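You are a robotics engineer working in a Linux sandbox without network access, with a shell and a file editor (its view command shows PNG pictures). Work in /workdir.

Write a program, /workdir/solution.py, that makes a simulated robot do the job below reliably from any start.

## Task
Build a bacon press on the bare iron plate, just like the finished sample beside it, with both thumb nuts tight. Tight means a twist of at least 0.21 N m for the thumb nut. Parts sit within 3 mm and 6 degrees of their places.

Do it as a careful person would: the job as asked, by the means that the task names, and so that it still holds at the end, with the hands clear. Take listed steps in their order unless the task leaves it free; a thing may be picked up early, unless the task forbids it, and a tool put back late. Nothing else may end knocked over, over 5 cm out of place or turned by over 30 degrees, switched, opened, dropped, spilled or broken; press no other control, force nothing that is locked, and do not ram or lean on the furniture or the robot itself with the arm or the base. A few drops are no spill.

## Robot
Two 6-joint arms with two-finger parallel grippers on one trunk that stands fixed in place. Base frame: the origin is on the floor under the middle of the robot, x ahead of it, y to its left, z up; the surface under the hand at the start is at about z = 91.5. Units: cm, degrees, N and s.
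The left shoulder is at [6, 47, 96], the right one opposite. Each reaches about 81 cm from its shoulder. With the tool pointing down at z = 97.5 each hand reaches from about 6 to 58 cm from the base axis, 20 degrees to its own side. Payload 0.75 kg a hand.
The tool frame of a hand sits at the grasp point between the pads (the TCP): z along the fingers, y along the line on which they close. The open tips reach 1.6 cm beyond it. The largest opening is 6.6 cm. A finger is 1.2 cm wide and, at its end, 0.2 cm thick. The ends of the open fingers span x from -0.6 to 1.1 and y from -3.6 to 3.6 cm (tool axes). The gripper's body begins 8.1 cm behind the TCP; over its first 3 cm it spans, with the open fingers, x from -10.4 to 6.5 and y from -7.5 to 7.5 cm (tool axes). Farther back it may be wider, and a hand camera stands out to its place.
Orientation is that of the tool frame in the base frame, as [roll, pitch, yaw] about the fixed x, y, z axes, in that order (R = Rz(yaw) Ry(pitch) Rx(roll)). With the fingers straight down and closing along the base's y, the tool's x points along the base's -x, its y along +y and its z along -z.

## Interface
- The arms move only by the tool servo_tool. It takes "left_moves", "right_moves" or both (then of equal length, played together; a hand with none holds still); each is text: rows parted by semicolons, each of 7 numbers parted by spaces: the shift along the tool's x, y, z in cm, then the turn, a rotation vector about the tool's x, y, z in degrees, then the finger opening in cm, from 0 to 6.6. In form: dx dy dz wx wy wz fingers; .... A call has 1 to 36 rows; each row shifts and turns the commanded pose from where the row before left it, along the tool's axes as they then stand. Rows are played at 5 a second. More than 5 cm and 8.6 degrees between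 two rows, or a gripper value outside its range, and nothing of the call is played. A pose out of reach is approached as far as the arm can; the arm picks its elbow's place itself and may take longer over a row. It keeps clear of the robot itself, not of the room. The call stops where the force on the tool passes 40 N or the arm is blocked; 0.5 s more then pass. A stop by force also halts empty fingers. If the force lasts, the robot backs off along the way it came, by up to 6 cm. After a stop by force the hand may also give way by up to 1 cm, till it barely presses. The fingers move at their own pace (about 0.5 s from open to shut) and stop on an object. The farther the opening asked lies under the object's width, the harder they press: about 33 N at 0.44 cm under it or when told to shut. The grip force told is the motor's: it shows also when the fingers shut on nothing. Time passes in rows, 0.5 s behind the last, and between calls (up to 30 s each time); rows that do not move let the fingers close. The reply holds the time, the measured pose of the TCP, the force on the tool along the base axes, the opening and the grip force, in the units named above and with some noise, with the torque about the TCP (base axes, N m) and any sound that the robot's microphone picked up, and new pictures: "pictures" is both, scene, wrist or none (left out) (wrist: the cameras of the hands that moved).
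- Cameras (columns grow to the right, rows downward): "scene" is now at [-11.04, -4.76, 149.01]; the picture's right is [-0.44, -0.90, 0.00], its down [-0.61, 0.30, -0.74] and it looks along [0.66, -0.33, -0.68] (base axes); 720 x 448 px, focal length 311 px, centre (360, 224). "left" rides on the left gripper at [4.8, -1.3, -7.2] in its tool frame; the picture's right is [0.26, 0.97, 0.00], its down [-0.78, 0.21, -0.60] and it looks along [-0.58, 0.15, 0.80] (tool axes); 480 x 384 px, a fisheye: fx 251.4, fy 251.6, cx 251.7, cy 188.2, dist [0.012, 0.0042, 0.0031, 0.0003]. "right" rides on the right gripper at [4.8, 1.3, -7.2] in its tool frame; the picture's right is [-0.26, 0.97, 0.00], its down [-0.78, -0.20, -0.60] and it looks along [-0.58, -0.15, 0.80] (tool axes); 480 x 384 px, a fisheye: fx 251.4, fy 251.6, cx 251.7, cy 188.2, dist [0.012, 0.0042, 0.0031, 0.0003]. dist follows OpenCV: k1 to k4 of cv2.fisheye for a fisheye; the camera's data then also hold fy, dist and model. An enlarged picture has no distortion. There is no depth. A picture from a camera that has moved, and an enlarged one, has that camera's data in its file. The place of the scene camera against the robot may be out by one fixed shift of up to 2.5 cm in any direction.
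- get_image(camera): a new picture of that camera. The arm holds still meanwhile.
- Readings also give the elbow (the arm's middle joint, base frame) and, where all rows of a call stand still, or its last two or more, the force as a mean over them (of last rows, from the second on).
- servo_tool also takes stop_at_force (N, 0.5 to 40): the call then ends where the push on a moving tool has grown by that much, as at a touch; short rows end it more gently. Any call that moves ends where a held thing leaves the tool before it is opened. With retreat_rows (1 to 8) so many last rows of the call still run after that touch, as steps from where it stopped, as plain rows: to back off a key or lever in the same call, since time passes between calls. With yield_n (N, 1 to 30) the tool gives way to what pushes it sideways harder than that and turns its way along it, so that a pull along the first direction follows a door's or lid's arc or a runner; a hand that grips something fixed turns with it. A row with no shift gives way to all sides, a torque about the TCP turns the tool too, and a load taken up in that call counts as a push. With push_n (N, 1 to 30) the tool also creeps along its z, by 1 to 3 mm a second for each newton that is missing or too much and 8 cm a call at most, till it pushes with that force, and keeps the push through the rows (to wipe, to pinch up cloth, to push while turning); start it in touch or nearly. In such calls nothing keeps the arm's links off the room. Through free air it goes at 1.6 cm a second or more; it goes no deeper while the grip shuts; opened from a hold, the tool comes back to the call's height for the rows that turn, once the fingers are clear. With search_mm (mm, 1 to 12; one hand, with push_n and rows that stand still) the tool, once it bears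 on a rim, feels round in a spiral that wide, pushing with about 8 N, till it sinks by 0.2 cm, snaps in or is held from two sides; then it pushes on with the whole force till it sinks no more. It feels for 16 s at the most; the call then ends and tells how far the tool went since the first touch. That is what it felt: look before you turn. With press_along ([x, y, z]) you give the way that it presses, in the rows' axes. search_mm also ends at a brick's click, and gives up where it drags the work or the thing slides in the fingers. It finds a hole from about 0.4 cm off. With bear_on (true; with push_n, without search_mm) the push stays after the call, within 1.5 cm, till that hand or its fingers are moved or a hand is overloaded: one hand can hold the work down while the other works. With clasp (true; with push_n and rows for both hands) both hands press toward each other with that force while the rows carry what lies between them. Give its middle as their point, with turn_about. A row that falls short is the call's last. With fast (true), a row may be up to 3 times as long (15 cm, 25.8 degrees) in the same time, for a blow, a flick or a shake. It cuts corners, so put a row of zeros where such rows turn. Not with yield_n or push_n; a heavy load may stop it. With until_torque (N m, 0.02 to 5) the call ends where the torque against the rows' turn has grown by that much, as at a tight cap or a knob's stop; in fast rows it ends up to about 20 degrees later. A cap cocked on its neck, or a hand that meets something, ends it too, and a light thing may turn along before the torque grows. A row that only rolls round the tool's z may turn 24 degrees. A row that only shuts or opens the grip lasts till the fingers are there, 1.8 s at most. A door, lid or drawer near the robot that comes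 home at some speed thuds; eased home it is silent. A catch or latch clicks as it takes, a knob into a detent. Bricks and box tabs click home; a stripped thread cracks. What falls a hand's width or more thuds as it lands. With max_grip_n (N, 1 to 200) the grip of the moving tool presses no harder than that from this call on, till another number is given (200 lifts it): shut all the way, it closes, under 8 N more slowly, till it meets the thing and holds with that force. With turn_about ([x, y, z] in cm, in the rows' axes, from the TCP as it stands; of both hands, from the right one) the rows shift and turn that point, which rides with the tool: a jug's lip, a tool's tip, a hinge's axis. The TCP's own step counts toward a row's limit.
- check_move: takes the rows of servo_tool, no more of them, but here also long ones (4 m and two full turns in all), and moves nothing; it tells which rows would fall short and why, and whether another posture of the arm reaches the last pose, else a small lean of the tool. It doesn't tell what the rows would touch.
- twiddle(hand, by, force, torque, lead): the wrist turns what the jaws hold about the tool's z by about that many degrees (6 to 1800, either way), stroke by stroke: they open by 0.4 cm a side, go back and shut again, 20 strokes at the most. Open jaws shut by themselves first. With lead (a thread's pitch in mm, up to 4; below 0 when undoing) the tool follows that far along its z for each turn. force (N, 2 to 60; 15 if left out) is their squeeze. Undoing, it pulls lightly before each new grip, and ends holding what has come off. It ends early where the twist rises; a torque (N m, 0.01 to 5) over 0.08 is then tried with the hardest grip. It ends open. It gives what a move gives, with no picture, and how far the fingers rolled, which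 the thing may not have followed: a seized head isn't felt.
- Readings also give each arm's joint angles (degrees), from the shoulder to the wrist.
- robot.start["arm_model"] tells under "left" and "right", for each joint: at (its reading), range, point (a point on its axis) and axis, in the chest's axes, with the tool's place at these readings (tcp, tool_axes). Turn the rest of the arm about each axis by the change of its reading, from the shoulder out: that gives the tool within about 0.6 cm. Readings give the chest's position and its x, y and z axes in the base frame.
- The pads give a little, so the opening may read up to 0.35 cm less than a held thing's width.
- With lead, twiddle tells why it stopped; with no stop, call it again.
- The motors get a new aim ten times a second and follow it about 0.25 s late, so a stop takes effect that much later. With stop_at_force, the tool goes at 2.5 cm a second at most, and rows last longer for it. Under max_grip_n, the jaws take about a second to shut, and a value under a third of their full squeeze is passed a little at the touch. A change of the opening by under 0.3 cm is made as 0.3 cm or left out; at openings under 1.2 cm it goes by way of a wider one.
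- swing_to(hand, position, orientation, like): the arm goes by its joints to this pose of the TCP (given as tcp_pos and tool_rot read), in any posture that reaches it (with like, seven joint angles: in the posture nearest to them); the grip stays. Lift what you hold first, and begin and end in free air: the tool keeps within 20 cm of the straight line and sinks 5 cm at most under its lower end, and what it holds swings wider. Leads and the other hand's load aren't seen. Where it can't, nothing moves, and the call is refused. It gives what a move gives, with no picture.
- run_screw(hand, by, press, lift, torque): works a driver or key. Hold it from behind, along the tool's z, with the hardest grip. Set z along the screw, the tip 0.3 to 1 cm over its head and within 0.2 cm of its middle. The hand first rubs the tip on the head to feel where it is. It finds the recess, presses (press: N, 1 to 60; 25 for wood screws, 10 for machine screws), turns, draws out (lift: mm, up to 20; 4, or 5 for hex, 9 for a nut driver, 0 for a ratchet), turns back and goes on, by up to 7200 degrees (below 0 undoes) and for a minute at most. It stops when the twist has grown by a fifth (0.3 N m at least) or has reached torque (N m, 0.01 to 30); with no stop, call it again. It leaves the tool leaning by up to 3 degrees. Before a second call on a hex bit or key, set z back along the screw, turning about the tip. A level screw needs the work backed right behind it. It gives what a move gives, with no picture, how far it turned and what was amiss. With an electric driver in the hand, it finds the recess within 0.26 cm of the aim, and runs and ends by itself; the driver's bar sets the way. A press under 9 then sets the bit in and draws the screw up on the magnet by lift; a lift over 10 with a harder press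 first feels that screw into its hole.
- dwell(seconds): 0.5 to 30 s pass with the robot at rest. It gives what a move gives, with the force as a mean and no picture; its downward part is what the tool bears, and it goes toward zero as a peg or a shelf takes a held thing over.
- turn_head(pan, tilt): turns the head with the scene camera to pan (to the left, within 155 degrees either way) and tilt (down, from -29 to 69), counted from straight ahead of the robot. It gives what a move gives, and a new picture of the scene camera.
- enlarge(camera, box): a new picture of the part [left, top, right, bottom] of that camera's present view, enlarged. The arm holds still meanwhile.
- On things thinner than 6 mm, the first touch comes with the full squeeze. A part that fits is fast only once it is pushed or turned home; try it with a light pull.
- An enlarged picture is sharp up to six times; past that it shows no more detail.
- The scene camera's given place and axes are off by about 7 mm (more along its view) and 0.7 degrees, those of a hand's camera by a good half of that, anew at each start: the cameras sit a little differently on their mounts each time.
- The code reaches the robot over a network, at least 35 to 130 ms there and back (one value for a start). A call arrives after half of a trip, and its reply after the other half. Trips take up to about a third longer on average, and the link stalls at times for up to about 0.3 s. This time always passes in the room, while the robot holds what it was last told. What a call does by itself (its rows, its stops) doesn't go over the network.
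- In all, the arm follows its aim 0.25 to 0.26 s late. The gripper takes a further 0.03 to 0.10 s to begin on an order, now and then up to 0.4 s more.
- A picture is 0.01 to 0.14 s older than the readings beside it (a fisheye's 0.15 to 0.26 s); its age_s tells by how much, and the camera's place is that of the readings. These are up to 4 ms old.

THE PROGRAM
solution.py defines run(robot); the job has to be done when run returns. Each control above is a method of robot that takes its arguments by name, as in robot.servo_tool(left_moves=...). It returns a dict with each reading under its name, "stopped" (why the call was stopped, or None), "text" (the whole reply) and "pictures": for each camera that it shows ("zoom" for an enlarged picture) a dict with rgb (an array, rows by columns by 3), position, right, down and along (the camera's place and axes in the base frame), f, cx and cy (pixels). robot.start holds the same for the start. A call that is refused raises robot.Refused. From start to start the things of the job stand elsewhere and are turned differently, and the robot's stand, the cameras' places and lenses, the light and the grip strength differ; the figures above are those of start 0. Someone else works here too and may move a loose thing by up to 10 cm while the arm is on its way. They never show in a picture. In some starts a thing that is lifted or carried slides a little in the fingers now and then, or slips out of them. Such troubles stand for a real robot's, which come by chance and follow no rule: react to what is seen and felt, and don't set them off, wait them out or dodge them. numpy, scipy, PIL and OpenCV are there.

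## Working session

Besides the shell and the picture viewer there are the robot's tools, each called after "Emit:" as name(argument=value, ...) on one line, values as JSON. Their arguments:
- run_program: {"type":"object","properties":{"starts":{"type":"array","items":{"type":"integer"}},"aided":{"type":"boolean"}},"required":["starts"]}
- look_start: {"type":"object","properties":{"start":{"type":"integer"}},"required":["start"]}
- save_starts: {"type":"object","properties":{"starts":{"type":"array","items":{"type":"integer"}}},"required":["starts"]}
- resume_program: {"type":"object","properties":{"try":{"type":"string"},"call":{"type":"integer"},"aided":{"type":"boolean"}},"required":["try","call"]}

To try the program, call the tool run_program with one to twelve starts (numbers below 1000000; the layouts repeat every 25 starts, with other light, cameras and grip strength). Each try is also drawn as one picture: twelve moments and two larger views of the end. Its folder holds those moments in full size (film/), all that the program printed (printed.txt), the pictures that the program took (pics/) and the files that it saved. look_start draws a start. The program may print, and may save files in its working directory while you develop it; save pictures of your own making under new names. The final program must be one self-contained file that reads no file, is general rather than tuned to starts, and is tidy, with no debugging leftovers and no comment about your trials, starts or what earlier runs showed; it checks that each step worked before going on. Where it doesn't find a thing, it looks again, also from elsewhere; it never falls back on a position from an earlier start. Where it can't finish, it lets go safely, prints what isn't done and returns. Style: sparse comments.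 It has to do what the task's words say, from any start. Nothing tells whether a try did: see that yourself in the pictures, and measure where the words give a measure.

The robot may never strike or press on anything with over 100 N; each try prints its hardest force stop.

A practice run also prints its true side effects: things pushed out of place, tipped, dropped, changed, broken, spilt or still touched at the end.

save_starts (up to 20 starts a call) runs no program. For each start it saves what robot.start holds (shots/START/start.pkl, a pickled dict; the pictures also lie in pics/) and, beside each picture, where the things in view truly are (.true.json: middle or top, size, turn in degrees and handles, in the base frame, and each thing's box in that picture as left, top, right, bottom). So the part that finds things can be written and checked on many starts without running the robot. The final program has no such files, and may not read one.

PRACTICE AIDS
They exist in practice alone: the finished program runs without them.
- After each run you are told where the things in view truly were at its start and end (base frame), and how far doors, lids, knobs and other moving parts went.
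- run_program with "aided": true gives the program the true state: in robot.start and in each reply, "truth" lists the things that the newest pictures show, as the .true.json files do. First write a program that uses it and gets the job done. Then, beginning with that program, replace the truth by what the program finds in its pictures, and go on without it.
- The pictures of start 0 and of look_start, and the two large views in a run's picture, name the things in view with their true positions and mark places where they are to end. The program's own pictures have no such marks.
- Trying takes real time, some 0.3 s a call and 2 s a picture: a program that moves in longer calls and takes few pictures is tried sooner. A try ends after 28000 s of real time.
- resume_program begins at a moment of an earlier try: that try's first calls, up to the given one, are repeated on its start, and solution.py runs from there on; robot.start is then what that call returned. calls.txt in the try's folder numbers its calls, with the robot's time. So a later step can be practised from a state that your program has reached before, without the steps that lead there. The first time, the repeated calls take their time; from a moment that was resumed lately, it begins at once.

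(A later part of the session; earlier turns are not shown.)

```bash
cd /workdir; cat src/e_survey.py src/f_watch.py
```

```text
# ---------------------------------------------------------------- the view from the head

WORK_LOW, WORK_HIGH = np.array([24.0, -68.0]), np.array([69.0, 38.0])
# Brightness against the table top, and the log ratios of red to green and of green to blue.
COLOURS = {'plate': (0.17, 0.05, 0.06), 'sample': (0.17, 0.05, 0.06), 'weight': (0.35, 0.02, 0.01),
           'shield': (0.41, 0.47, 0.36), 'grip': (0.33, 0.25, 0.23), 'spacer': (0.7, 0.0, 0.0),
           'ferrule': (0.5, 0.2, 0.62), 'nut': (0.46, 0.21, 0.66), 'table': (0.95, 0.0, 0.0)}


def stitched(tiles, f, low, high):
    """One picture, with the table top equally bright all over, from enlarged parts of one view."""
    size = np.ceil((high - low) * f).astype(int)
    rays = low + (lattice((0, 0), size - 1, 1).reshape(*size, 2).swapaxes(0, 1) + 0.5) / f
    total, weights = np.zeros((*size[::-1], 3), np.float32), np.full((*size[::-1], 1), 1e-6, np.float32)
    for tile in tiles:
        view = View(tile)
        U = view.centre + view.f * rays
        rgb = view.sample(view.rgb, U).astype(np.float32)
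        weight = np.clip(np.minimum(U, view.size - 1 - U).min(-1, keepdims=True), 0, 30).astype(np.float32)
        shared = (weight[..., 0] > 0) & (weights[..., 0] > 1)
        gain = (total / weights)[shared].sum() / rgb[shared].sum() if shared.any() else 1.0
        total += gain * rgb * weight
        weights += weight
    rgb = total / weights
    grey = rgb.min(2)
    white = np.median(rgb[grey > 0.8 * np.percentile(grey, 90)], axis=0)
    return {'rgb': rgb * (200 / white), 'f': f, 'cx': -low[0] * f, 'cy': -low[1] * f}


class Overview(View):
    """The stitched picture of the work area, and the search for things in it."""

    def __init__(self, picture, camera):
        super().__init__(picture)
        self.camera = camera
        logs = np.log((cv2.GaussianBlur(self.rgb, (0, 0), 1.0) + 2) / 200)
        self.colour = np.dstack([np.log(np.exp(logs).mean(2)), -np.diff(logs, axis=2)])
        self.bare = cv2.morphologyEx((self.likeness('table') > 0.3).astype(np.uint8), cv2.MORPH_OPEN, np.ones((5, 5)))
        _, labels, stats, _ = cv2.connectedComponentsWithStats(self.bare)
        top = (labels == 1 + stats[1:, cv2.CC_STAT_AREA].argmax()).astype(np.uint8)
        self.table = cv2.fillConvexPoly(np.zeros_like(top), cv2.convexHull(cv2.findNonZero(top)), 1)
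        self.unclaimed = self.table > 0

    def likeness(self, kind):
        if kind not in self.maps:
            bright, red, blue = COLOURS[kind]
            off = (self.colour - [np.log(bright), red, blue]) / [0.27, 0.07 + 0.1 * red, 0.07 + 0.15 * blue]
            self.maps[kind] = np.exp(-0.5 * (off ** 2).sum(2)).astype(np.float32)
        return self.maps[kind]

    def at(self, image, X):
        U = self.pixels(apply(inv(self.camera()), X))
        return self.sample(image, U.reshape(len(X), -1, 2)).reshape(U.shape[:-1]) * self.inside(U, 0)

    def on_table(self, X):
        """Whether points lie on the top; the table's front face looks the same, hence the second test."""
        return (self.at(self.table, X) > 0) & (self.at(self.table, X - 3.5 * UP) > 0)

    def solids(self, blocks, T):
        return [apply(inv(self.camera()) @ T, block.solid) for block in blocks]

    def claim(self, shape, T):
        self.unclaimed &= ~self.cover(self.solids(shape.blocks, T), 2)

    def fit(self, kind, shape, T, sigma):
        """The sighting of a shape near the pose T, with its place in the room and its merit."""
        hidden = self.cover(self.solids(shape.stack, T)) | ~self.unclaimed & (self.table > 0)
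        found = Sighting(self, shape, inv(self.camera()) @ T, np.diag(sigma ** 2), lambda X, pixels: hidden[pixels])
        found.place = self.camera() @ found.T
        face = self.cover(self.solids(shape.blocks[:1], found.place), 0) & ~hidden
        colour = self.likeness(kind)[face].mean() if face.any() else 0.0
        found.merit = found.score * min(1.0, colour / 0.35, found.seen / 0.45)
        return found

    def find_long(self, kind, shape):
        """The best sighting of a bar or a plate: a patch of its colour first, then its edges."""
        cell = 1 / 3
        grid = lattice(WORK_LOW, WORK_HIGH, cell)
        grid = np.c_[grid, np.full(len(grid), TABLE + 0.7 * shape.height)].reshape(len(np.unique(grid[:, 0])), -1, 3)
        patch = self.at(self.likeness(kind) * self.unclaimed, grid).astype(np.float32)
        near = lattice((-12, -12), (12, 12), cell).reshape(73, 73, 2)
        yaws, answers = np.arange(0, 180, 7.5) * DEG, []
        for yaw in yaws:
            beyond = (np.abs(near @ about_z(yaw)[:2, :2]) - [shape.length / 2, shape.width / 2]).max(2)
            inner, band = beyond < 0, (beyond > 0.8) & (beyond < 2)
            answers.append(cv2.filter2D(patch, -1, inner / inner.sum() - 0.7 * band / band.sum(),
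                                        borderType=cv2.BORDER_CONSTANT))
        answers, fits = np.array(answers), []
        for _ in range(1 if kind == 'plate' else 2):
            k, i, j = np.unravel_index(answers.argmax(), answers.shape)
            fits.append(self.fit(kind, shape, flat(grid[i, j], yaws[k]), on_top(1.0, 5)))
            answers[:, np.linalg.norm(grid - grid[i, j], axis=2) < 5] = -1
        return max(fits, key=lambda fit: fit.merit)

    def specks(self):
        """Rays to small things that nothing known accounts for."""
        grey = np.float32(self.tone.min(2))
        gx, gy = (cv2.Sobel(grey, -1, *d, scale=1 / 8) * self.unclaimed for d in ((1, 0), (0, 1)))
        size = np.sqrt(gx ** 2 + gy ** 2) + 4
        xx, xy, yy = (cv2.GaussianBlur(a * b / size ** 2, (0, 0), 10) for a, b in ((gx, gx), (gx, gy), (gy, gy)))
        corner = (xx + yy) / 2 - np.hypot((xx - yy) / 2, xy)
        v, u = np.nonzero((corner == cv2.dilate(corner, np.ones((15, 15)))) & (corner > 0.006) & self.unclaimed)
        order = np.argsort(-corner[v, u])[:25]
        return self.rays(np.c_[u, v][order]) @ self.camera()[:3, :3].T

    def find_round(self, kinds):
        """Sightings of small round parts, as (kind, sighting), the best first and none on top of another."""
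        fits, eye = [], self.camera()[:3, 3]
        for ray in self.specks():
            for kind in kinds:
                xy = (eye + ray * (TABLE + 0.7 * SHAPES[kind].height - eye[2]) / ray[2])[:2]
                if np.all((xy > WORK_LOW) & (xy < WORK_HIGH)):
                    fits.append((kind, self.fit(kind, SHAPES[kind], flat(xy), on_top(0.8, 0))))
        best = []
        for kind, fit in sorted(fits, key=lambda pair: -pair[1].merit):
            if fit.merit > 0.42 and all(np.linalg.norm((fit.place - other.place)[:2, 3]) > 1.8 for _, other in best):
                best.append((kind, fit))
        return best


# ---------------------------------------------------------------- keeping track of things

# The stack as on the sample, from below: part, place along the plate, height of its underside.
STEPS = [('weight', 0, 1.2), ('spacer', -STUD_X, 2.4), ('spacer', STUD_X, 2.4), ('shield', 0, 5.1),
         ('ferrule', -STUD_X, 6.1), ('ferrule', STUD_X, 6.1), ('grip', 0, 7.7),
         ('nut', -STUD_X, 9.7), ('nut', STUD_X, 9.7)]


def doubt(T, across, along, turn):
    """The covariance that remains for a pose T in a camera, however well its edges fit."""
    ray = T[:3, :3].T @ T[:3, 3] / np.linalg.norm(T[:3, 3])
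    floor = np.diag([across ** 2] * 3 + [(turn * DEG) ** 2] * 3)
    floor[:3, :3] += along ** 2 * np.outer(ray, ray)
    return floor


class Watcher:
    """Knows where things are, from the head camera and the hand cameras."""

    def __init__(self, robot):
        self.robot, self.belief = robot, Belief()
        self.arms = self.right, self.left = [Arm(robot, side, self.belief) for side in ('right', 'left')]
        self.things = [Thing(self.belief, kind) for kind in ['plate', 'sample'] + [row[0] for row in STEPS]]
        self.plate, self.mounted = self.things[0], []
        self.tips = {x: Thing(self.belief, 'tip') for x in (-STUD_X, STUD_X)}
        for x, tip in self.tips.items():
            tip.put(pose((x, 0, STUD_TOP - tip.shape.height)), np.zeros(6), self.plate)
        picture = robot.turn_head(pan=-10, tilt=45)['pictures']['scene']
        self.head, self.told_head, self.overview = View(picture), camera_pose(picture), None
        self.belief.reset('scene', self.told_head, [1.6] * 3 + [0.7 * DEG] * 3)

    def standing(self, *apart):
        return [thing for thing in self.things if thing.known and thing.carrier not in self.arms and thing not in apart]

    def stack_height(self):
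        return max([SLAB] + [row[2] + SHAPES[row[0]].height for row in STEPS[:len(self.mounted)]])

    def survey(self):
        """Looks over the whole work area with the head camera."""
        X = apply(inv(self.told_head), lattice((*WORK_LOW + 2, TABLE), (*WORK_HIGH - 2, TABLE + 2), 200))
        low, high = (X[:, :2] / X[:, 2:]).min(0), (X[:, :2] / X[:, 2:]).max(0)
        half, tiles = 0.4 * self.head.size / self.head.size[0], []
        for middle in lattice((low + half) / half, (high - half) / half, 1.85) * half:
            U = np.clip(self.head.centre + self.head.f * middle, self.head.f * half, self.head.size - self.head.f * half)
            box = [int(v) for v in np.r_[U - self.head.f * half, U + self.head.f * half]]
            tiles.append(self.robot.enlarge(camera='scene', box=box)['pictures']['zoom'])
        self.overview = Overview(stitched(tiles, 900, low, high), lambda values=None: (values or self.belief.value)['scene'])
        self.search(self.overview, [thing for thing in self.things if thing.carrier is None])

    def search(self, view, things):
        """Finds things again where they were, or else anywhere in the view."""
        shapes = {thing: plate(self.stack_height()) if thing is self.plate else thing.shape for thing in things}
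        missing = list(things)

        def accept(thing, found):
            thing.put(found.place, on_top(10, 30))
            self.belief.update(lambda values: inv(view.camera(values)) @ thing.locate(values), found,
                               doubt(found.T, 0.15, 1.0, 1.0))
            view.claim(shapes[thing], thing.locate())
            missing.remove(thing)

        for thing in sorted((t for t in things if t.known), key=lambda t: t.xy[0]):
            found = view.fit(thing.kind, shapes[thing], thing.locate(), on_top(0.4, 2))
            if found.merit > 0.38:
                accept(thing, found)
        for thing in [t for t in missing if not t.shape.round]:
            found = view.find_long(thing.kind, shapes[thing])
            if thing.known and found.place[:3, 0] @ thing.locate()[:3, 0] < 0:
                found = view.fit(thing.kind, shapes[thing], found.place @ pose(R=about_z(np.pi)), on_top(0.4, 2))
            if found.merit > 0.38:
                accept(thing, found)
        for _ in range(2):
            kinds = sorted({thing.kind for thing in missing if thing.shape.round})
            for kind, found in view.find_round(kinds) if kinds else []:
                alike = [thing for thing in missing if thing.kind == kind]
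                if alike:
                    accept(min(alike, key=lambda t: np.linalg.norm(t.xy - found.place[:2, 3]) if t.known else 0), found)

    def screen(self, arm, view, thing):
        """A test for which points of a thing the hand or other things hide from the hand camera."""
        camera, others = arm.camera(), self.standing(thing, thing.carrier)
        solids = [apply(inv(self.belief.value[arm.mount]), finger_solid(s, arm.width)) for s in (-1, 1)]
        if arm.held not in (None, thing):
            solids.append(apply(inv(camera) @ arm.held.locate(), arm.held.shape.blocks[0].solid))
        mask = view.cover(solids, int(view.f / 70))

        def hidden(X, pixels):
            shares = np.maximum(1 - np.arange(0.5, 14, 0.5) / np.linalg.norm(X, axis=1, keepdims=True), 0)
            rays = apply(camera, X[:, None] * shares[..., None])
            return np.any([mask[pixels]] + [other.distance(rays).min(1) < 0.1 for other in others], axis=0)
        return hidden

    def expect(self, arm, thing):
        def model(values):
            return inv(arm.camera(values)) @ thing.locate(values)
        T, J = self.belief.predict(model)
        return model, T, 1.5 ** 2 * J @ self.belief.P @ J.T

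    def sight(self, arm, view, thing, least=0.4):
        """Fits a thing in a hand camera's view, and takes that in if the fit is good."""
        model, T, cov = self.expect(arm, thing)
        distance = np.linalg.norm(T[:3, 3])
        floor = doubt(T, 0.003 * distance, 0.04 * distance / min(thing.shape.length, 6), 2.0 if thing.shape.round else 0.3)
        found = Sighting(view, thing.shape, T, cov + floor, self.screen(arm, view, thing))
        good = found.score > least and found.seen > 0.17
        if good:
            self.belief.update(model, found, floor)
        return good

    def look(self, arm, thing):
        """Takes a picture of a thing, enlarged if it is small, and tells whether it is where it should be."""
        box = None
        if thing.shape.round:
            _, T, cov = self.expect(arm, thing)
            U = arm.lens.pixels(apply(T, thing.shape.blocks[0].solid))
            margin = 8 + 2.5 * arm.lens.f * np.sqrt(np.trace(cov[:3, :3])) / np.linalg.norm(T[:3, 3])
            half = np.clip(np.ptp(U, axis=0).max() / 2 + margin, 90 if thing.kind == 'nut' else 50, 130)
            middle = np.clip(U.mean(0), half, arm.lens.size - half)
            box = np.r_[middle - half, middle + half]
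        return self.sight(arm, View(arm.picture(box)), thing)

    def in_sight(self, arm, thing):
        T = inv(arm.camera()) @ thing.locate()
        return contour(arm.lens, thing.shape, T, self.screen(arm, arm.lens, thing))[3] > 0.6

    def viewpoints(self, arm, T, studs):
        """Poses beside T, one for each of the studs, from which the hand camera would tell most about their tips."""
        q, views, chosen = arm.q, [], []
        for shift in lattice((-3, -9, 0), (6, 9, 0), 3):
            P = shifted(T, about_z(heading(T[:3, 0])) @ shift)
            if arm.reaches(P, 10, arm.laden):
                arm.q = arm.joints_for(P)
                seen_as = inv(arm.camera()) @ self.plate.locate()
                U, N, J, seen = contour(arm.lens, self.plate.shape, seen_as, self.screen(arm, arm.lens, self.plate))
                A = np.einsum('ni,nij->nj', N, J)
                views.append((0.005 * np.linalg.norm(shift) + 3 * max(0, 0.23 - seen), P, 240 * A.T @ A / max(len(U), 60)))
        arm.q = q
        tips = np.vstack([np.c_[np.eye(3), -np.cross(np.eye(3), [x, 0, STUD_TOP])][:2] for x in studs])
        known = np.diag(np.array([0.5, 0.5, 0.3, 0.5 * DEG, 0.5 * DEG, 1 * DEG]) ** -2)
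        while views and len(chosen) < len(studs):
            best = np.argmin([cost + np.sqrt(np.trace(tips @ np.linalg.inv(known + H) @ tips.T)) for cost, _, H in views])
            _, P, H = views.pop(best)
            chosen, known = chosen + [P], known + H
        return chosen or [T]

    def look_around(self, arm):
        """Learns the arm's errors from all that its camera shows. Returns how many things that was."""
        view, eye = View(arm.picture()), arm.camera()[:3, 3]
        near = [thing for thing in self.standing() if np.linalg.norm(thing.xy - eye[:2]) < 42]
        count = 0
        for thing in sorted(near, key=lambda t: (t.shape.round, np.linalg.norm(t.xy - eye[:2]))):
            middle = arm.lens.pixels(apply(inv(arm.camera()), thing.locate()[:3, 3]))
            if thing.kind != 'sample' and view.inside(middle, 35) and (count or not thing.shape.round):
                count += self.sight(arm, view, thing, 0.5)
        return count

    def look_at_fingers(self, arm):
        def model(values):
            return inv(values[arm.mount])
        T, J = self.belief.predict(model)
        found = Sighting(View(arm.picture()), finger_edges(arm.width), T, 1.5 ** 2 * J @ self.belief.P @ J.T)
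        if found.score > 0.55:
            self.belief.update(model, found, doubt(T, 0.05, 0.12, 0.6))
        return found.score > 0.55
```

```bash
cd /workdir; cat src/g_plan.py; cat harness.py dev.py ed.py
```

```text
# ---------------------------------------------------------------- planning

# Height of the finger tips over a part's underside, and how far up the pads its middle lies.
HOLDS = {'weight': (0.25, 0.45), 'shield': (0.2, 0.4), 'grip': (0.45, 0.6), 'spacer': (1.2, 0.8),
         'ferrule': (0.4, 0.6), 'nut': (0.5, 0.5), 'plate': (1.2, 0.8)}
LEANS = np.array([0, 15, -15, 30, 45]) * DEG
TILTS = {'weight': 5 * DEG, 'shield': 6 * DEG, 'grip': 15 * DEG}
HOVER, CRUISE = STUD_TOP + 1.3, 17.0
STATION = 33.0, 47.5  # distances from the shoulder at which a stud can be worked on from straight above

Grasp = namedtuple('Grasp', 'cost arm yaw lean tilt')


def cheapest(options):
    return min((option for option in options if option), key=lambda option: option[0], default=None)


def holding(kind, W, yaw, lean, tilt=0.0):
    """The tool's pose when it holds a part that stands at W."""
    tip, depth = HOLDS[kind]
    R, pad = facing(yaw, lean, tilt), 0.1 if kind == 'nut' and not lean else 0.35
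    rise = tip + depth * np.cos(lean) + 0.55 * abs(np.sin(lean)) + 0.45 * SHAPES[kind].width * abs(np.sin(tilt))
    return pose(W[:3, 3] + UP * rise - R @ [pad, 0, FINGER_TIP - depth], R)


def backed(T, kind):
    return T @ pose((0, 0, -9 if kind == 'plate' else -SHAPES[kind].height - 2.2))


def opening_for(kind):
    return 4.0 if kind == 'plate' else min(6.6, SHAPES[kind].width + 1.6)


def line(A, B, count):
    return [A @ step(between(A, B) * t) for t in np.linspace(0, 1, count)]


class Planner(Watcher):
    """Chooses grasps, free places and the plate's way, by reach and by clearance."""

    def room(self, poses, opening, load=None, apart=()):
        """The least gap between things and the hand, or a load given as points in the tool frame."""
        fingers = [finger(s, opening, z) for s in (-1, 1) for z in np.linspace(FINGER_TIP, -6, 8)]
        cloud = np.vstack([GRIPPER_BODY] + fingers + ([] if load is None else [load]))
        X = np.array([apply(T, cloud) for T in poses])
        bulk = np.broadcast_to(0.6 * (np.arange(len(cloud)) < len(GRIPPER_BODY)), X.shape[:2])
        low = X[..., 2] < TABLE + 15
        gaps = [thing.distance(X[low]) - bulk[low] for thing in self.standing(*apart)]
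        return min(np.min(gaps, initial=3.0), X[bulk > 0][:, 2].min() - TABLE - 0.6)

    def descent(self, arm, T, laden=False):
        return [arm.locate(q=q) for q in arm.pace(arm.joints_for(arm.raised(T, CRUISE, laden)), arm.joints_for(T), 2.0)]

    def room_to_hold(self, arm, thing, W, yaw, lean, tilt):
        """The clearance for taking a thing at W or leaving it there; negative if that cannot be done."""
        T = holding(thing.kind, W, yaw, lean, tilt)
        back, laden = backed(T, thing.kind), thing.kind == 'weight'
        if not (arm.reaches(T, 5, laden) and arm.reaches(back, 5)):
            return -1.0
        apart = () if thing is self.plate else (thing,)
        gap = self.room(line(T, back, 5) + self.descent(arm, back), opening_for(thing.kind), apart=apart)
        if gap > 0 and apart:
            load = apply(inv(T) @ flat(W[:2, 3], yaw), thing.shape.foot)
            gap = min(gap, self.room(self.descent(arm, T, laden), thing.shape.width, load, apart))
        return gap

    def grasp(self, arm, thing, W, lean, tilt=0.0, clearance=None):
        """The grasp at this lean with much clearance and little roll, or None."""
        outward, options = arm.outward(W[:2, 3]), []
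        turns = np.arange(-150, 151, 15) * DEG
        if not thing.shape.round and thing is not self.plate:
            turns = wrap(yaw_of(W) - outward + np.array([0, np.pi]))
        for turn in sorted(turns, key=abs):
            angles = outward + turn, lean, -np.sign(turn) * tilt
            gap = (clearance or self.room_to_hold)(arm, thing, W, *angles)
            if gap > 0.25:
                options.append(Grasp(2 * max(0, 1.5 - gap) + 0.3 * abs(turn) + 5 * abs(lean) + 4 * bool(tilt), arm, *angles))
            if gap > 1.5:
                break
        return cheapest(options)

    def on_stud(self, x, height):
        return self.plate.locate() @ pose((x, 0, height))

    def room_to_mount(self, arm, part, W, yaw, lean, tilt):
        heights = np.linspace(max(W[2, 3], TABLE + 3.4), TABLE + HOVER, 5)
        poses = [holding(part.kind, flat(W[:2, 3], z=z), yaw, lean, tilt) for z in heights]
        reached = all(arm.reaches(T, 1, part.kind == 'weight') for T in poses)
        return self.room(poses, opening_for(part.kind), apart=[part] + self.mounted) if reached else -1.0

    def plan_mount(self, part, x, seat):
        """(cost, part, grasp, yaw on the stud) if the right arm can take the part and mount it in one go."""
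        plans = []
        for lean in LEANS[:1 if part.kind == 'nut' else 3]:
            take = self.grasp(self.right, part, part.locate(), lean)
            leave = take and self.grasp(self.right, part, self.on_stud(x, seat), lean, clearance=self.room_to_mount)
            plans.append(leave and (take.cost + leave.cost, part, take, leave.yaw))
        return cheapest(plans)

    def spots(self, part, lane):
        """Free places on the table as (cost, pose); the cheap ones are in easy reach of the right arm."""
        grid, spots = lattice(WORK_LOW, WORK_HIGH - [9, 0], 2.0), []
        far = self.right.radius(grid)
        away = np.linalg.norm(grid - part.xy, axis=1)
        cost = 0.5 * np.maximum(far - 49, 0) + np.maximum(36 - far, 0) + 0.08 * away
        cost += 0.2 * np.clip(grid[:, 1] + 32, 0, 20) * bool(lane)
        origins = np.c_[grid, np.full(len(grid), TABLE)][:, None]
        for yaw in [0] if part.shape.round else np.arange(0, 180, 22.5) * DEG:
            X = origins + part.shape.foot @ about_z(yaw).T
            gaps = [thing.distance(X) - 1.5 * (thing.shape.width > 9) for thing in self.standing(part)]
            gaps += [self.plate.shape.blocks[0].distance(apply(inv(P), X)) - 2 for P in lane]
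            gap = np.min(gaps, axis=(0, 2))
            free = (gap > 1.8) & (away > 3) & self.overview.on_table(X - [2, 0, 0]).all(1)
            free &= self.overview.at(self.overview.bare, X).mean(1) > 0.8
            spots += [(cost[i] + 1.5 * max(0, 4.5 - gap[i]), flat(grid[i], yaw)) for i in np.nonzero(free)[0]]
        return sorted(spots, key=lambda spot: spot[0])

    def later_cost(self, part, W):
        """What it will cost the right arm to fetch the part from W."""
        for k, lean in enumerate(LEANS):
            grasp = self.grasp(self.right, part, W, lean)
            if grasp:
                return grasp.cost + 3 * (k > (0 if part.kind == 'nut' else 2))
        return 20.0

    def plan_spot(self, arm, part, lean, spots):
        """(cost, pose, yaw) of the best of the spots at which the arm can leave the part, or None."""
        best, tried = None, 0
        for cost, W in spots:
            if best and (cost + 5 * abs(lean) + 1 > best[0] or tried > 25):
                break
            leave = arm.radius(W[:2, 3]) < 58 + 22 * abs(lean) and self.grasp(arm, part, W, lean)
            if leave:
                best, tried = cheapest([best, (cost + leave.cost + self.later_cost(part, W), W, leave.yaw)]), tried + 1
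        return best

    def plan_relay(self, part, lane=()):
        """(cost, grasp, spot, yaw there) for moving a part to a better place, or None."""
        spots, plans, W = self.spots(part, lane), [], part.locate()
        for arm in self.arms:
            for lean in LEANS:
                take = self.grasp(arm, part, W, lean) or self.grasp(arm, part, W, lean, TILTS.get(part.kind, 0.0))
                best = cheapest(plans)
                if take and spots and not (best and best[0] < take.cost + spots[0][0] + 5 * abs(lean) + 1):
                    leave = self.plan_spot(arm, part, lean, spots)
                    plans.append(leave and (take.cost + leave[0], take, *leave[1:]))
        return cheapest(plans)

    def in_station(self, P, spare=0.0):
        far = self.right.radius(apply(P, [[-STUD_X, 0, 0], [STUD_X, 0, 0]]))
        return STATION[0] + spare < far.min() and far.max() < STATION[1] - spare

    def sweep(self, x, shift):
        """Poses that the plate may take when it is pulled by a stud, keeping its bearing or trailing behind."""
        P, stud, poses = self.plate.locate(), self.on_stud(x, 0)[:3, 3], []
        slant = wrap(heading(P[:3, 3] - stud) - heading(-shift))
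        for t in np.linspace(0, 1, int(np.linalg.norm(shift) / 3) + 2)[1:]:
            turn = 2 * np.arctan(np.tan(slant / 2) * np.exp(-t * np.linalg.norm(shift) / 12)) - slant
            poses += [pose(stud + t * shift, about_z(a)) @ pose(-stud) @ P for a in (0, turn)]
        return poses

    def lanes(self, studs):
        """Ways to pull the plate into the station, as (stud, shift, swept poses, parts in the way), the best first."""
        others, slab, lanes = self.standing(self.plate, *self.mounted), self.plate.shape.blocks[0], []
        feet = np.vstack([apply(thing.locate(), thing.shape.foot) for thing in others])
        owners = np.repeat(np.arange(len(others)), [len(thing.shape.foot) for thing in others])
        grid = lattice(WORK_LOW, WORK_HIGH, 1.5)
        for goal in grid[np.abs(self.right.radius(grid) - np.mean(STATION)) < 6]:
            for x in studs:
                shift = np.r_[goal - self.on_stud(x, 0)[:2, 3], 0]
                poses = self.sweep(x, shift)
                rim = np.array([apply(P, self.plate.shape.foot) - [1.5, 0, 0] for P in poses[-2:]])
                if not all(self.in_station(P, 1.0) for P in poses[-2:]) or not self.overview.on_table(rim).all():
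                    continue
                gaps = np.array([slab.distance(apply(inv(P), feet)) for P in poses])
                before = slab.distance(apply(inv(self.plate.locate()), feet))
                close = (gaps.min(0) < np.minimum(2.0, before - 0.3)) | (gaps[-2:].min(0) < np.minimum(3.0, before - 0.3))
                blocking = [others[i] for i in np.unique(owners[close])]
                if all(thing.kind != 'sample' for thing in blocking):
                    cost = np.linalg.norm(shift) + 7 * len(blocking) + 0.5 * max(0, poses[-1][1, 3] + 24)
                    lanes.append((cost, x, shift, poses, blocking))
        return [lane[1:] for lane in sorted(lanes, key=lambda lane: lane[0])]

    def plan_pull(self, W, grasps, shift):
        """(cost, grasp, shift) for as much of the shift as one hold on the stud at W allows, or None."""
        shifts, plans = np.linspace(0, min(1, 18 / np.linalg.norm(shift)), 6)[1:, None] * shift, []
        for grasp in grasps:
            T = holding('plate', W, grasp.yaw, grasp.lean)
            done = np.cumprod([grasp.arm.reaches(P, 3) and grasp.arm.reaches(backed(P, 'plate'))
                               and self.room([P], 4.0, apart=[self.plate] + self.mounted) > 0.8
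                               for P in (shifted(T, d) for d in shifts)]).sum()
            plans.append(done > 1 and (grasp.cost + 2 * (grasp.arm is self.left) - 2 * done, grasp, shifts[done - 1]))
        return cheapest(plans)
# development wrapper: logs, overlays, truth comparisons, checkpoints
import dev, pickle, time, os, traceback, copy
from dev import *
class S: n=0; clock=0; truth={}; out=None; last=None; depth=0; t0=time.time(); B=None; pics=True; dir='.'
def say(*a):
    print('%4d %5.1f'%(S.n,S.clock),' '*S.depth+' '.join(str(x) for x in a),file=S.out,flush=True)
def enc(r):
    r=dict(r); r['pictures']={c:{**p,'rgb':cv2.imencode('.png',p['rgb'])[1]} for c,p in r.get('pictures',{}).items()}; return r
def dec(r):
    r=dict(r); r['pictures']={c:{**p,'rgb':cv2.imdecode(p['rgb'],1)} for c,p in r.get('pictures',{}).items()}; return r
def load(d):
    f=open(d+'/log.pk','rb'); L=[]
    while True:
        try: L.append(pickle.load(f))
        except EOFError: return L
def note(r):
    S.clock=r.get('clock',S.clock); S.last=r
    if r.get('truth'): S.truth=r['truth']
class Log:
    def __init__(s,robot):
        s.r=robot; s.start=robot.start; s.Refused=robot.Refused; s.f=open('log.pk','wb'); pickle.dump((S.n,'start',{},enc(robot.start)),s.f); note(robot.start)
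    def __getattr__(s,n):
        def f(**k):
            r=getattr(s.r,n)(**k); S.n+=1; pickle.dump((S.n,n,k,enc(r)),s.f); s.f.flush(); note(r)
            if r.get('stopped'): say('STOPPED',r['stopped'])
            for key in r:
                if 'sound' in key or 'heard' in key: say('SOUND',key,r[key])
            return r
        return f
class Replay:
    class Refused(Exception): pass
    def __init__(s,d):
        s.L={x[0]:x for x in load(d)}; s.start=dec(s.L[min(s.L)][3])
    def __getattr__(s,n):
        def f(**k):
            S.n+=1
            if S.n not in s.L or s.L[S.n][1]!=n: raise SystemExit('replay diverged at %d: %s'%(S.n,n))
            r=dec(s.L[S.n][3]); note(r); return r
        return f
def err(thing):
    T=thing.locate(); c=[t for t in S.truth if (thing.kind in t['name'] if thing.kind!='weight' else 'weight' in t['name'])]
    if not c: return ''
    t=min(c,key=lambda t:np.linalg.norm(np.array(t['centre'][:2])-T[:2,3]))
    m=apply(T,[0,0,t['size'][2]/2])
    return 'true %s err %s%s tilt %s/%.1f'%(np.array(t['centre']),m-t['centre'],'' if thing.shape.round else ' yaw %.1f'%(wrap(yaw_of(T)-t['yaw']*DEG,np.pi)/DEG),t['tilt'],np.arccos(min(1,T[2,2]))/DEG)
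def short(x):
    if isinstance(x,Arm): return x.side
    if isinstance(x,Thing): return x.kind+(str(x.xy.round(1)) if x.known else '?')
    if isinstance(x,np.ndarray) and x.shape==(4,4): return 'T%s'%x[:3,3].round(2)
    if isinstance(x,(list,tuple)): return '('+','.join(short(y) for y in x[:7])+')'
    if isinstance(x,(float,np.floating)): return '%.2f'%x
    if callable(x): return 'f'
    return str(x)
def trace(cls,name,ret=False):
    f=getattr(cls,name)
    def g(self,*a,**k):
        if not ret: say(name,*[short(x) for x in a])
        S.depth+=1; t=time.process_time()
        try: r=f(self,*a,**k)
        finally: S.depth-=1
        if ret: say(name,short(a[0]) if a else '','->',short(r),'%.1fs'%(time.process_time()-t))
        return r
    setattr(cls,name,g)
for n in 'calibrate take put_down fetch_plate thread mount run_down let_go recover tighten scout pull'.split():
    if hasattr(Builder,n): trace(Builder,n)
for n in 'plan_mount plan_relay'.split(): trace(Builder,n,True)
_init=Sighting.__init__
def init(self,*a,**k): _init(self,*a,**k); S.sighting=self
Sighting.__init__=init
_sight=Watcher.sight
def sight(self,arm,view,thing,*a,**k):
    _,T,cov=self.expect(arm,thing); r=_sight(self,arm,view,thing,*a,**k); s=S.sighting; d=between(T,s.T); _,T2,_=self.expect(arm,thing); e=between(T,T2)
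    if s.score>0 or not a: say('see',thing.kind,'OK' if r else 'FAIL','%.2f %.2f'%(s.score,s.seen),'sd',np.sqrt(np.diag(cov)[:3]),'d',e[:3],(e[3:]/DEG).round(1),err(thing))
    if S.pics and s.score>0: cv2.imwrite(S.dir+'/s%04d_%s.jpg'%(S.n,thing.kind),draw(view,[s])[...,::-1])
    return r
Watcher.sight=sight
_fing=Watcher.look_at_fingers
def fing(self,arm):
    r=_fing(self,arm); d=between(arm.told_mount,self.belief.value[arm.mount]); say('fingers %.2f'%S.sighting.score,arm.told_mount[:3,:3]@d[:3],d[3:]/DEG); return r
Watcher.look_at_fingers=fing
_search=Watcher.search
def search(self,view,things,*a,**k):
    t=time.process_time(); r=_search(self,view,things,*a,**k)
    say('survey %.1fs real %d'%(time.process_time()-t,time.time()-S.t0),' '.join(short(t) for t in things))
    say('  offsets',*[self.belief.value[a.offsets]/DEG for a in self.arms],'scene',between(self.told_head,self.belief.value['scene'])[:3],'plate',err(self.plate) if self.plate.known else '')
    im=np.clip(view.rgb,0,255).astype(np.uint8); im[~view.unclaimed]=im[~view.unclaimed]*[.7,1,.7]
    if S.pics: cv2.imwrite(S.dir+'/o%04d.jpg'%S.n,im[...,::-1])
    return r
Watcher.search=search
_follow=Arm.follow
def follow(self,path,*a,**k):
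    try: return _follow(self,path,*a,**k)
    finally:
        T=self.locate(); say('go',self.side[0],len(path),T[:3,3],'miss',(T-self.locate(q=path[-1]))[:3,3],((self.q-path[-1])/DEG).round(1),'F',np.array(S.last.get(self.side+'_force',0)).round(0),'w',self.width)
Arm.follow=follow
_grip=Arm.grip
def grip(self,o,*a,**k):
    p=self.locate()[:3,3]; r=_grip(self,o,*a,**k); say('grip',o,'w',self.width,S.last.get(self.side+'_grasp_force'),'moved',self.locate()[:3,3]-p); return r
Arm.grip=grip
_print=print
dev.print=lambda *a: (say('PRINT',*a),a[0]=='seated' or _print(str(a[0])[:110]))
def checkpoint(B):
    keep=B.robot,B.overview
    B.robot=B.right.robot=B.left.robot=B.overview=None
    pickle.dump((S.n,B),open(S.dir+'/ck%04d.pk'%S.n,'wb'))
    B.robot,B.overview=keep; B.right.robot=B.left.robot=B.robot
def restore(f,robot):
    S.n,B=pickle.load(open(f,'rb')); B.robot=B.right.robot=B.left.robot=robot; return B
_survey=Watcher.survey
def survey(self): checkpoint(self); return _survey(self)
Watcher.survey=survey
def main(robot,ck=None,body=None):
    S.out=open('dev.txt','w')
    if ck: S.n=int(ck[-7:-3])
    robot=Log(robot); B=restore(ck,robot) if ck else Builder(robot)
    try: body(B) if body else B.work()
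    except Exception:
        say(traceback.format_exc()); print(traceback.format_exc()[-160:])
    say('end real %d'%(time.time()-S.t0))
def offline(d,ck=None,body=None):
    S.out=sys.stdout; S.dir='/workdir/pics/off'; os.makedirs(S.dir,exist_ok=True); robot=Replay(d)
    B=restore(d+'/ck%04d.pk'%ck,robot) if ck else Builder(robot); S.B=B
    body(B) if body else B.work()
_roll=Arm.roll
def roll(self,*a,**k):
    r=_roll(self,*a,**k); say('roll %.1f order %.1f twist %.2f'%(self.q[5]/DEG,self.order[5]/DEG,self.twist),self.locate()[:3,3],'w',self.width,[(t['centre'],t['yaw'],t['tilt']) for t in S.truth if ('nut' in t['name'] or 'plate' in t['name']) and t['centre'][2]>96]); return r
Arm.roll=roll
import pickle,glob,sys,time
def build():
    return ''.join(open(f).read() for f in sorted(glob.glob('/workdir/src/*.py')))
for _f in sorted(glob.glob('/workdir/src/*.py')): exec(compile(open(_f).read(),_f,'exec'))
np.set_printoptions(precision=2,suppress=True,linewidth=220)
def draw(view,sightings,scale=1):
    im=cv2.resize(np.clip(view.rgb,0,255).astype(np.uint8),None,fx=scale,fy=scale,interpolation=cv2.INTER_CUBIC)
    for s in sightings:
        if hasattr(s,'points'):
            for u,w in zip(*s.points): cv2.circle(im,tuple(np.round((u+.5)*scale*8-4).astype(int)),7,(0,255,0) if w>0.25 else (255,0,0),-1,cv2.LINE_AA,3)
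    return im
def sheet(ims,cols,name='/workdir/pics/m.png'):
    h=max(i.shape[0] for i in ims); w=max(i.shape[1] for i in ims)
    ims=[cv2.copyMakeBorder(i,0,h-i.shape[0],0,w-i.shape[1],0) for i in ims]
    while len(ims)%cols: ims.append(np.zeros((h,w,3),np.uint8))
    cv2.imwrite(name,np.vstack([np.hstack(ims[i:i+cols]) for i in range(0,len(ims),cols)])[...,::-1])
def sub(f,a,b):
    f='/workdir/src/'+f; s=open(f).read(); assert s.count(a)==1,(f,a,s.count(a)); open(f,'w').write(s.replace(a,b))
def cut(f,a,b,new):
    f='/workdir/src/'+f; s=open(f).read(); i=s.index(a); j=s.index(b,i+1) if b else len(s); open(f,'w').write(s[:i]+new+s[j:])
```

```bash
cd /workdir; cat src/h_build.py
```

```text
# ---------------------------------------------------------------- building

TIGHT = 0.38  # N m as read, the wrist's own friction included
IN_HAND = np.array([0.08, 0.08, 0.1, 1 * DEG, 1 * DEG, 1 * DEG])
SLIPPED = np.array([0.05, 0.05, 0.2, 2 * DEG, 2 * DEG, 0.5 * DEG])


class Builder(Planner):
    def __init__(self, robot):
        super().__init__(robot)
        self.tight = []

    def travel(self, arm, goal):
        stops = [arm.q] + [arm.joints_for(T) for T in (arm.raised(arm.locate(), CRUISE), arm.raised(goal, CRUISE), goal)]
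        stride = 2.5 if arm.laden else 4.0
        path = [arm.q] + [q for a, b in zip(stops, stops[1:]) for q in arm.pace(a, b, stride)]
        arm.follow(path[1:-1] + [path[-1] + (path[-2:][0] - path[-1]) * share for share in (0.4, 0.12, 0)])

    def go_home(self):
        for arm in self.arms:
            if np.linalg.norm((arm.locate() - arm.home)[:3, 3]) > 7:
                self.travel(arm, arm.home)

    def calibrate(self, arm):
        """Measures the hand camera against the fingers, and the joints against the things on the table."""
        bars = [thing for thing in self.standing() if not thing.shape.round and thing.kind != 'sample']
        nearest, seen, arm.opening = min(bars, key=lambda thing: arm.radius(thing.xy)), 0, 3.0
        for thing, turn, lean in ((nearest, 0, 0), (self.plate, 0, 15), (nearest, 65, 0), (nearest, -65, 0)):
            yaw = arm.outward(thing.xy) + turn * DEG
            self.travel(arm, arm.raised(pose((*thing.xy - 13 * unit(yaw), TABLE), facing(yaw, lean * DEG)), CRUISE))
            arm.calibrated = arm.calibrated or self.look_at_fingers(arm)
            seen += bool(self.look_around(arm))
        arm.calibrated = arm.calibrated and seen > 1
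        if not arm.calibrated:
            raise Setback('the %s hand camera shows too little' % arm.side)

    def ready(self, arm):
        """Whether a plan for the arm can go ahead; a first use is spent on calibration."""
        return arm.calibrated or self.calibrate(arm)

    def require(self, arm, thing):
        """Looks at a thing, once more with wider doubt if need be, and gives it up as moved if it is not there."""
        if self.look(arm, thing):
            return
        self.belief.loosen(thing, on_top(0.5, 3))
        self.belief.loosen(arm.offsets, np.full(6, 0.3 * DEG))
        if not self.look(arm, thing):
            thing.known = thing is self.plate
            raise Setback('the %s is not where it was' % thing.kind)

    def close_on(self, thing, place, grasp):
        """Brings the fingers round a thing, whose grasped spot is place(), and shuts them."""
        _, arm, yaw, lean, tilt = grasp

        def aim():
            along = yaw + wrap(yaw_of(place()) - yaw, np.pi)
            return holding(thing.kind, place(), yaw if thing.shape.round or thing is self.plate else along, lean, tilt)

        arm.opening = opening_for(thing.kind)
        self.travel(arm, backed(aim(), thing.kind))
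        for _ in range(3):
            self.require(arm, thing)
            off = between(arm.locate(), backed(aim(), thing.kind))
            if np.linalg.norm(off[:2]) < 0.6 and np.linalg.norm(off[3:]) < 3 * DEG:
                break
            arm.slide(backed(aim(), thing.kind))
        arm.slide(aim() @ pose((0, 0, -0.9)))
        self.look(arm, thing)
        slack = 0.5 if thing is self.plate else 0.2
        if arm.settle(aim(), (0, 0, 1), 0.7 * slack, slack)[2] > 2 * slack:
            raise Setback('the fingers do not get down to the %s' % thing.kind)
        self.shut(arm, thing)

    def shut(self, arm, thing):
        arm.grip(0.0)
        if abs(arm.width + 0.1 - (0.6 if thing is self.plate else thing.shape.width)) > 0.4:
            raise Setback('the fingers missed the %s' % thing.kind)

    def take(self, part, grasp):
        self.close_on(part, part.locate, grasp)
        arm, T = grasp.arm, grasp.arm.locate()
        held = inv(T) @ flat(part.xy, heading(np.cross(T[:3, 1], UP))) @ pose(R=rot([grasp.tilt, 0, 0]))
        held[1, 3] = 0
        part.put(held, IN_HAND * (4 if grasp.tilt else 1), arm)
        arm.held, arm.lean = part, grasp.lean
        self.load_changed(arm, part)
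        arm.slide(arm.raised(T, T[2, 3] - TABLE + 3.0), 1.0)
        self.check_held(arm)

    def load_changed(self, arm, part):
        if part.kind == 'weight':
            self.belief.loosen(arm.offsets, np.array([0, 0.4, 0.4, 0.2, 0.4, 0]) * DEG)

    def check_held(self, arm):
        for sigma in (SLIPPED, 4 * SLIPPED):
            self.belief.loosen(arm.held, sigma)
            if arm.width > arm.held.shape.width - 0.5 and self.look(arm, arm.held):
                return
        raise Setback('the %s has slipped' % arm.held.kind)

    def setting(self, part, W, yaw):
        """The tool's pose that puts the held part at W, with the hand turned near yaw."""
        tool = inv(self.belief.value[part])
        turn = wrap(yaw - heading(-(W @ tool)[:3, 0]))
        return W @ pose(R=about_z(turn if part.shape.round else np.pi * np.round(turn / np.pi))) @ tool

    def let_go(self, arm, T, sigma, carrier=None):
        part, arm.held = arm.held, None
        part.put(T, sigma, carrier)
        arm.grip(opening_for(part.kind))
        self.load_changed(arm, part)

    def put_down(self, arm, W, yaw):
        part = arm.held
        self.travel(arm, arm.raised(self.setting(part, W, yaw), 4.5))
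        self.look(arm, part)
        arm.slide(self.setting(part, shifted(W, 0.5 * UP), yaw), 1.0)
        arm.slide(self.setting(part, shifted(W, -0.15 * UP), yaw), 0.3, learn=False)
        self.let_go(arm, flat(part.xy, yaw_of(part.locate())), on_top(0.3, 3))
        arm.slide(backed(arm.locate(), part.kind))
        self.require(arm, part)

    def relay(self, part, lane=()):
        plan = self.plan_relay(part, lane)
        if plan and self.ready(plan[1].arm):
            _, grasp, W, yaw = plan
            self.take(part, grasp)
            self.put_down(grasp.arm, W, yaw)
        return bool(plan)

    def pull(self, x, grasp, shift):
        self.close_on(self.plate, lambda: self.on_stud(x, self.stack_height()), grasp)
        arm, T = grasp.arm, grasp.arm.locate()
        arm.slide(shifted(T, shift), 0.8, learn=False)
        self.plate.put(shifted(self.plate.locate(), (arm.locate() - T)[:3, 3] * [1, 1, 0]), on_top(1, 15))
        arm.grip(opening_for('plate'))
        arm.slide(backed(arm.locate(), 'plate'))

    def fetch_plate(self):
        """One step toward having the plate where the right hand can work on it: clear its way, or pull it."""
        studs = {x: self.on_stud(x, self.stack_height()) for x in (-STUD_X, STUD_X)}
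        grasps = {x: [grasp for arm in self.arms for lean in LEANS for grasp in [self.grasp(arm, self.plate, W, lean)] if grasp]
                  for x, W in studs.items()}
        stuck = set()
        for x, shift, lane, blocking in self.lanes([x for x in studs if grasps[x]]):
            for part in [] if stuck.issuperset(blocking) else sorted(blocking, key=lambda part: self.right.radius(part.xy)):
                if part not in stuck and self.relay(part, lane):
                    return
                stuck.add(part)
            plan = not blocking and self.plan_pull(studs[x], grasps[x], shift)
            if plan:
                return self.ready(plan[1].arm) and self.pull(x, *plan[1:])
        raise Setback('there is no way to bring the plate within reach')

    def thread(self, part, x, aim):
        """Brings the held part's holes over the tips of the studs."""
        arm, studs = self.right, [x] if part.shape.round else [-STUD_X, STUD_X]
        tips = STUD_TOP - 0.7 * (part.kind == 'shield')
        for attempt in range(6):
            for i, T in enumerate(self.viewpoints(arm, aim(HOVER), studs)):
                (arm.slide if attempt or i else partial(self.travel, arm))(T)
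                if not i:
                    self.check_held(arm)
                (self.look if i else self.require)(arm, self.plate)
                for tip in (self.tips[stud] for stud in studs):
                    if self.in_sight(arm, tip):
                        self.look(arm, tip)
            arm.slide(aim(HOVER))
            self.look(arm, self.plate)
            nudge = np.r_[unit(attempt * np.pi / 2), 0] * 0.12 * (attempt > 1)
            arm.slide(shifted(aim(tips + 0.8), nudge), 0.5)
            arm.settle(shifted(aim(tips + 0.4), nudge), self.belief.value[part][:3, 3], 0.05)
            arm.slide(shifted(aim(tips - 0.3), nudge), 0.25, learn=False)
            arm.slide(shifted(aim(tips - 0.95), nudge), 0.25, learn=False, press=True)
            self.check_held(arm)
            if apply(part.locate(), [[stud - x, 0, 0] for stud in studs])[:, 2].max() < TABLE + tips - 0.4:
                return
            arm.slide(aim(HOVER))
        raise Setback('the %s does not go on the stud' % part.kind)

    def mount(self, part, x, seat, yaw):
        arm = self.right

        def aim(height):
            return self.setting(part, self.on_stud(x, height), yaw)
        self.thread(part, x, aim)
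        if part.kind == 'nut':
            arm.held = None
            part.put(pose((x, 0, seat)), IN_HAND * [1, 1, 3, 1, 1, 1], self.plate)
            self.mounted.append(part)
            return self.run_down(part)
        arm.slide(aim(seat + 0.1), 0.6, learn=False)
        if part.locate()[2, 3] > TABLE + seat + 0.6:
            arm.slide(aim(seat), 0.4, learn=False, press=True)
        self.let_go(arm, pose((x, 0, seat)), IN_HAND, self.plate)
        self.mounted.append(part)
        self.inspect(part)

    def inspect(self, part):
        """Draws the open hand back from a mounted part and sees that it lies on its seat."""
        arm, seat = self.right, STEPS[self.mounted.index(part)][2]
        arm.slide(shifted(arm.locate(), 3 * UP))
        self.belief.loosen(part, [0, 0, 0.2, 0, 0, 0])
        seen = self.look(arm, part)
        arm.slide(shifted(arm.locate(), UP * max(0.5, TABLE + HOVER + 1.6 - arm.locate()[2, 3])))
        print('seated', part.kind, seen, round(self.belief.value[part][2, 3] - seat, 2))

    def run_down(self, nut):
        """Turns the nut that the fingers hold, stroke by stroke, until its twist is felt."""
        arm, (start, end) = self.right, self.right.limits[5]
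        for _ in range(13):
            if arm.roll(end, 16 * DEG, until_torque=0.12):
                arm.roll(arm.order[5] + 3 * DEG, 3 * DEG)
                while 0.1 < arm.twist < TIGHT and arm.q[5] < end:
                    arm.roll(arm.order[5] + (3 if arm.twist > 0.3 else 6) * DEG, 3 * DEG)
            twist = arm.twist
            arm.relax()
            arm.grip(opening_for('nut'))
            if twist >= TIGHT:
                self.belief.loosen(self.plate, on_top(0.2, 1.5))
                self.inspect(nut)
                return self.tight.append(nut)
            arm.roll(start, 23 * DEG)
            self.shut(arm, nut)
        raise Setback('the nut does not get tight')

    def recover(self):
        """Frees the hands after a setback, keeping hold of what they still carry."""
        for arm in self.arms:
            if arm.held and arm.width < arm.held.shape.width - 0.5:
                arm.held.known, arm.held.carrier, arm.held = False, None, None
            if not arm.held and not arm.opening:
                arm.grip(min(6.6, arm.width + 1.6))
            if arm.locate()[2, 3] < TABLE + HOVER + 2:
                arm.slide(arm.raised(arm.locate(), HOVER + 3), learn=False)

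    def set_aside(self, arm):
        plan = self.plan_spot(arm, arm.held, arm.lean, self.spots(arm.held, ()))
        if not plan:
            raise Hopeless('there is no place for the %s' % arm.held.kind)
        self.put_down(arm, *plan[1:])

    def advance(self):
        for arm in self.arms:
            if arm.held:
                return self.set_aside(arm)
        if not self.plate.known:
            raise Setback('the plate is not to be seen')
        if not self.right.calibrated:
            return self.calibrate(self.right)
        for nut, (kind, x, seat) in zip(self.mounted, STEPS):
            if kind == 'nut' and nut not in self.tight:
                self.belief.loosen(nut, [0, 0, 0.3, 0, 0, 0])
                self.close_on(nut, nut.locate, Grasp(0, self.right, self.right.outward(nut.xy), 0.0, 0.0))
                return self.run_down(nut)
        if not self.in_station(self.plate.locate()):
            return self.fetch_plate()
        kind, x, seat = STEPS[len(self.mounted)]
        parts = [thing for thing in self.standing(*self.mounted) if thing.kind == kind]
        plan = cheapest(self.plan_mount(part, x, seat) for part in parts)
        if plan:
            _, part, grasp, yaw = plan
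            self.take(part, grasp)
            return self.mount(part, x, seat, yaw)
        if not any(self.relay(part) for part in parts):
            raise Setback('no %s can be reached' % kind)

    def work(self):
        setbacks, troubled = 0, False
        for _ in range(70):
            try:
                if troubled:
                    self.recover()
                troubled = False
                self.go_home()
                if len(self.tight) == 2:
                    return
                self.survey()
                self.advance()
            except Setback as setback:
                print('Setback: %s.' % setback)
                setbacks, troubled = setbacks + 1, True
                if setbacks > 5:
                    break
        raise Hopeless('too many setbacks')
```

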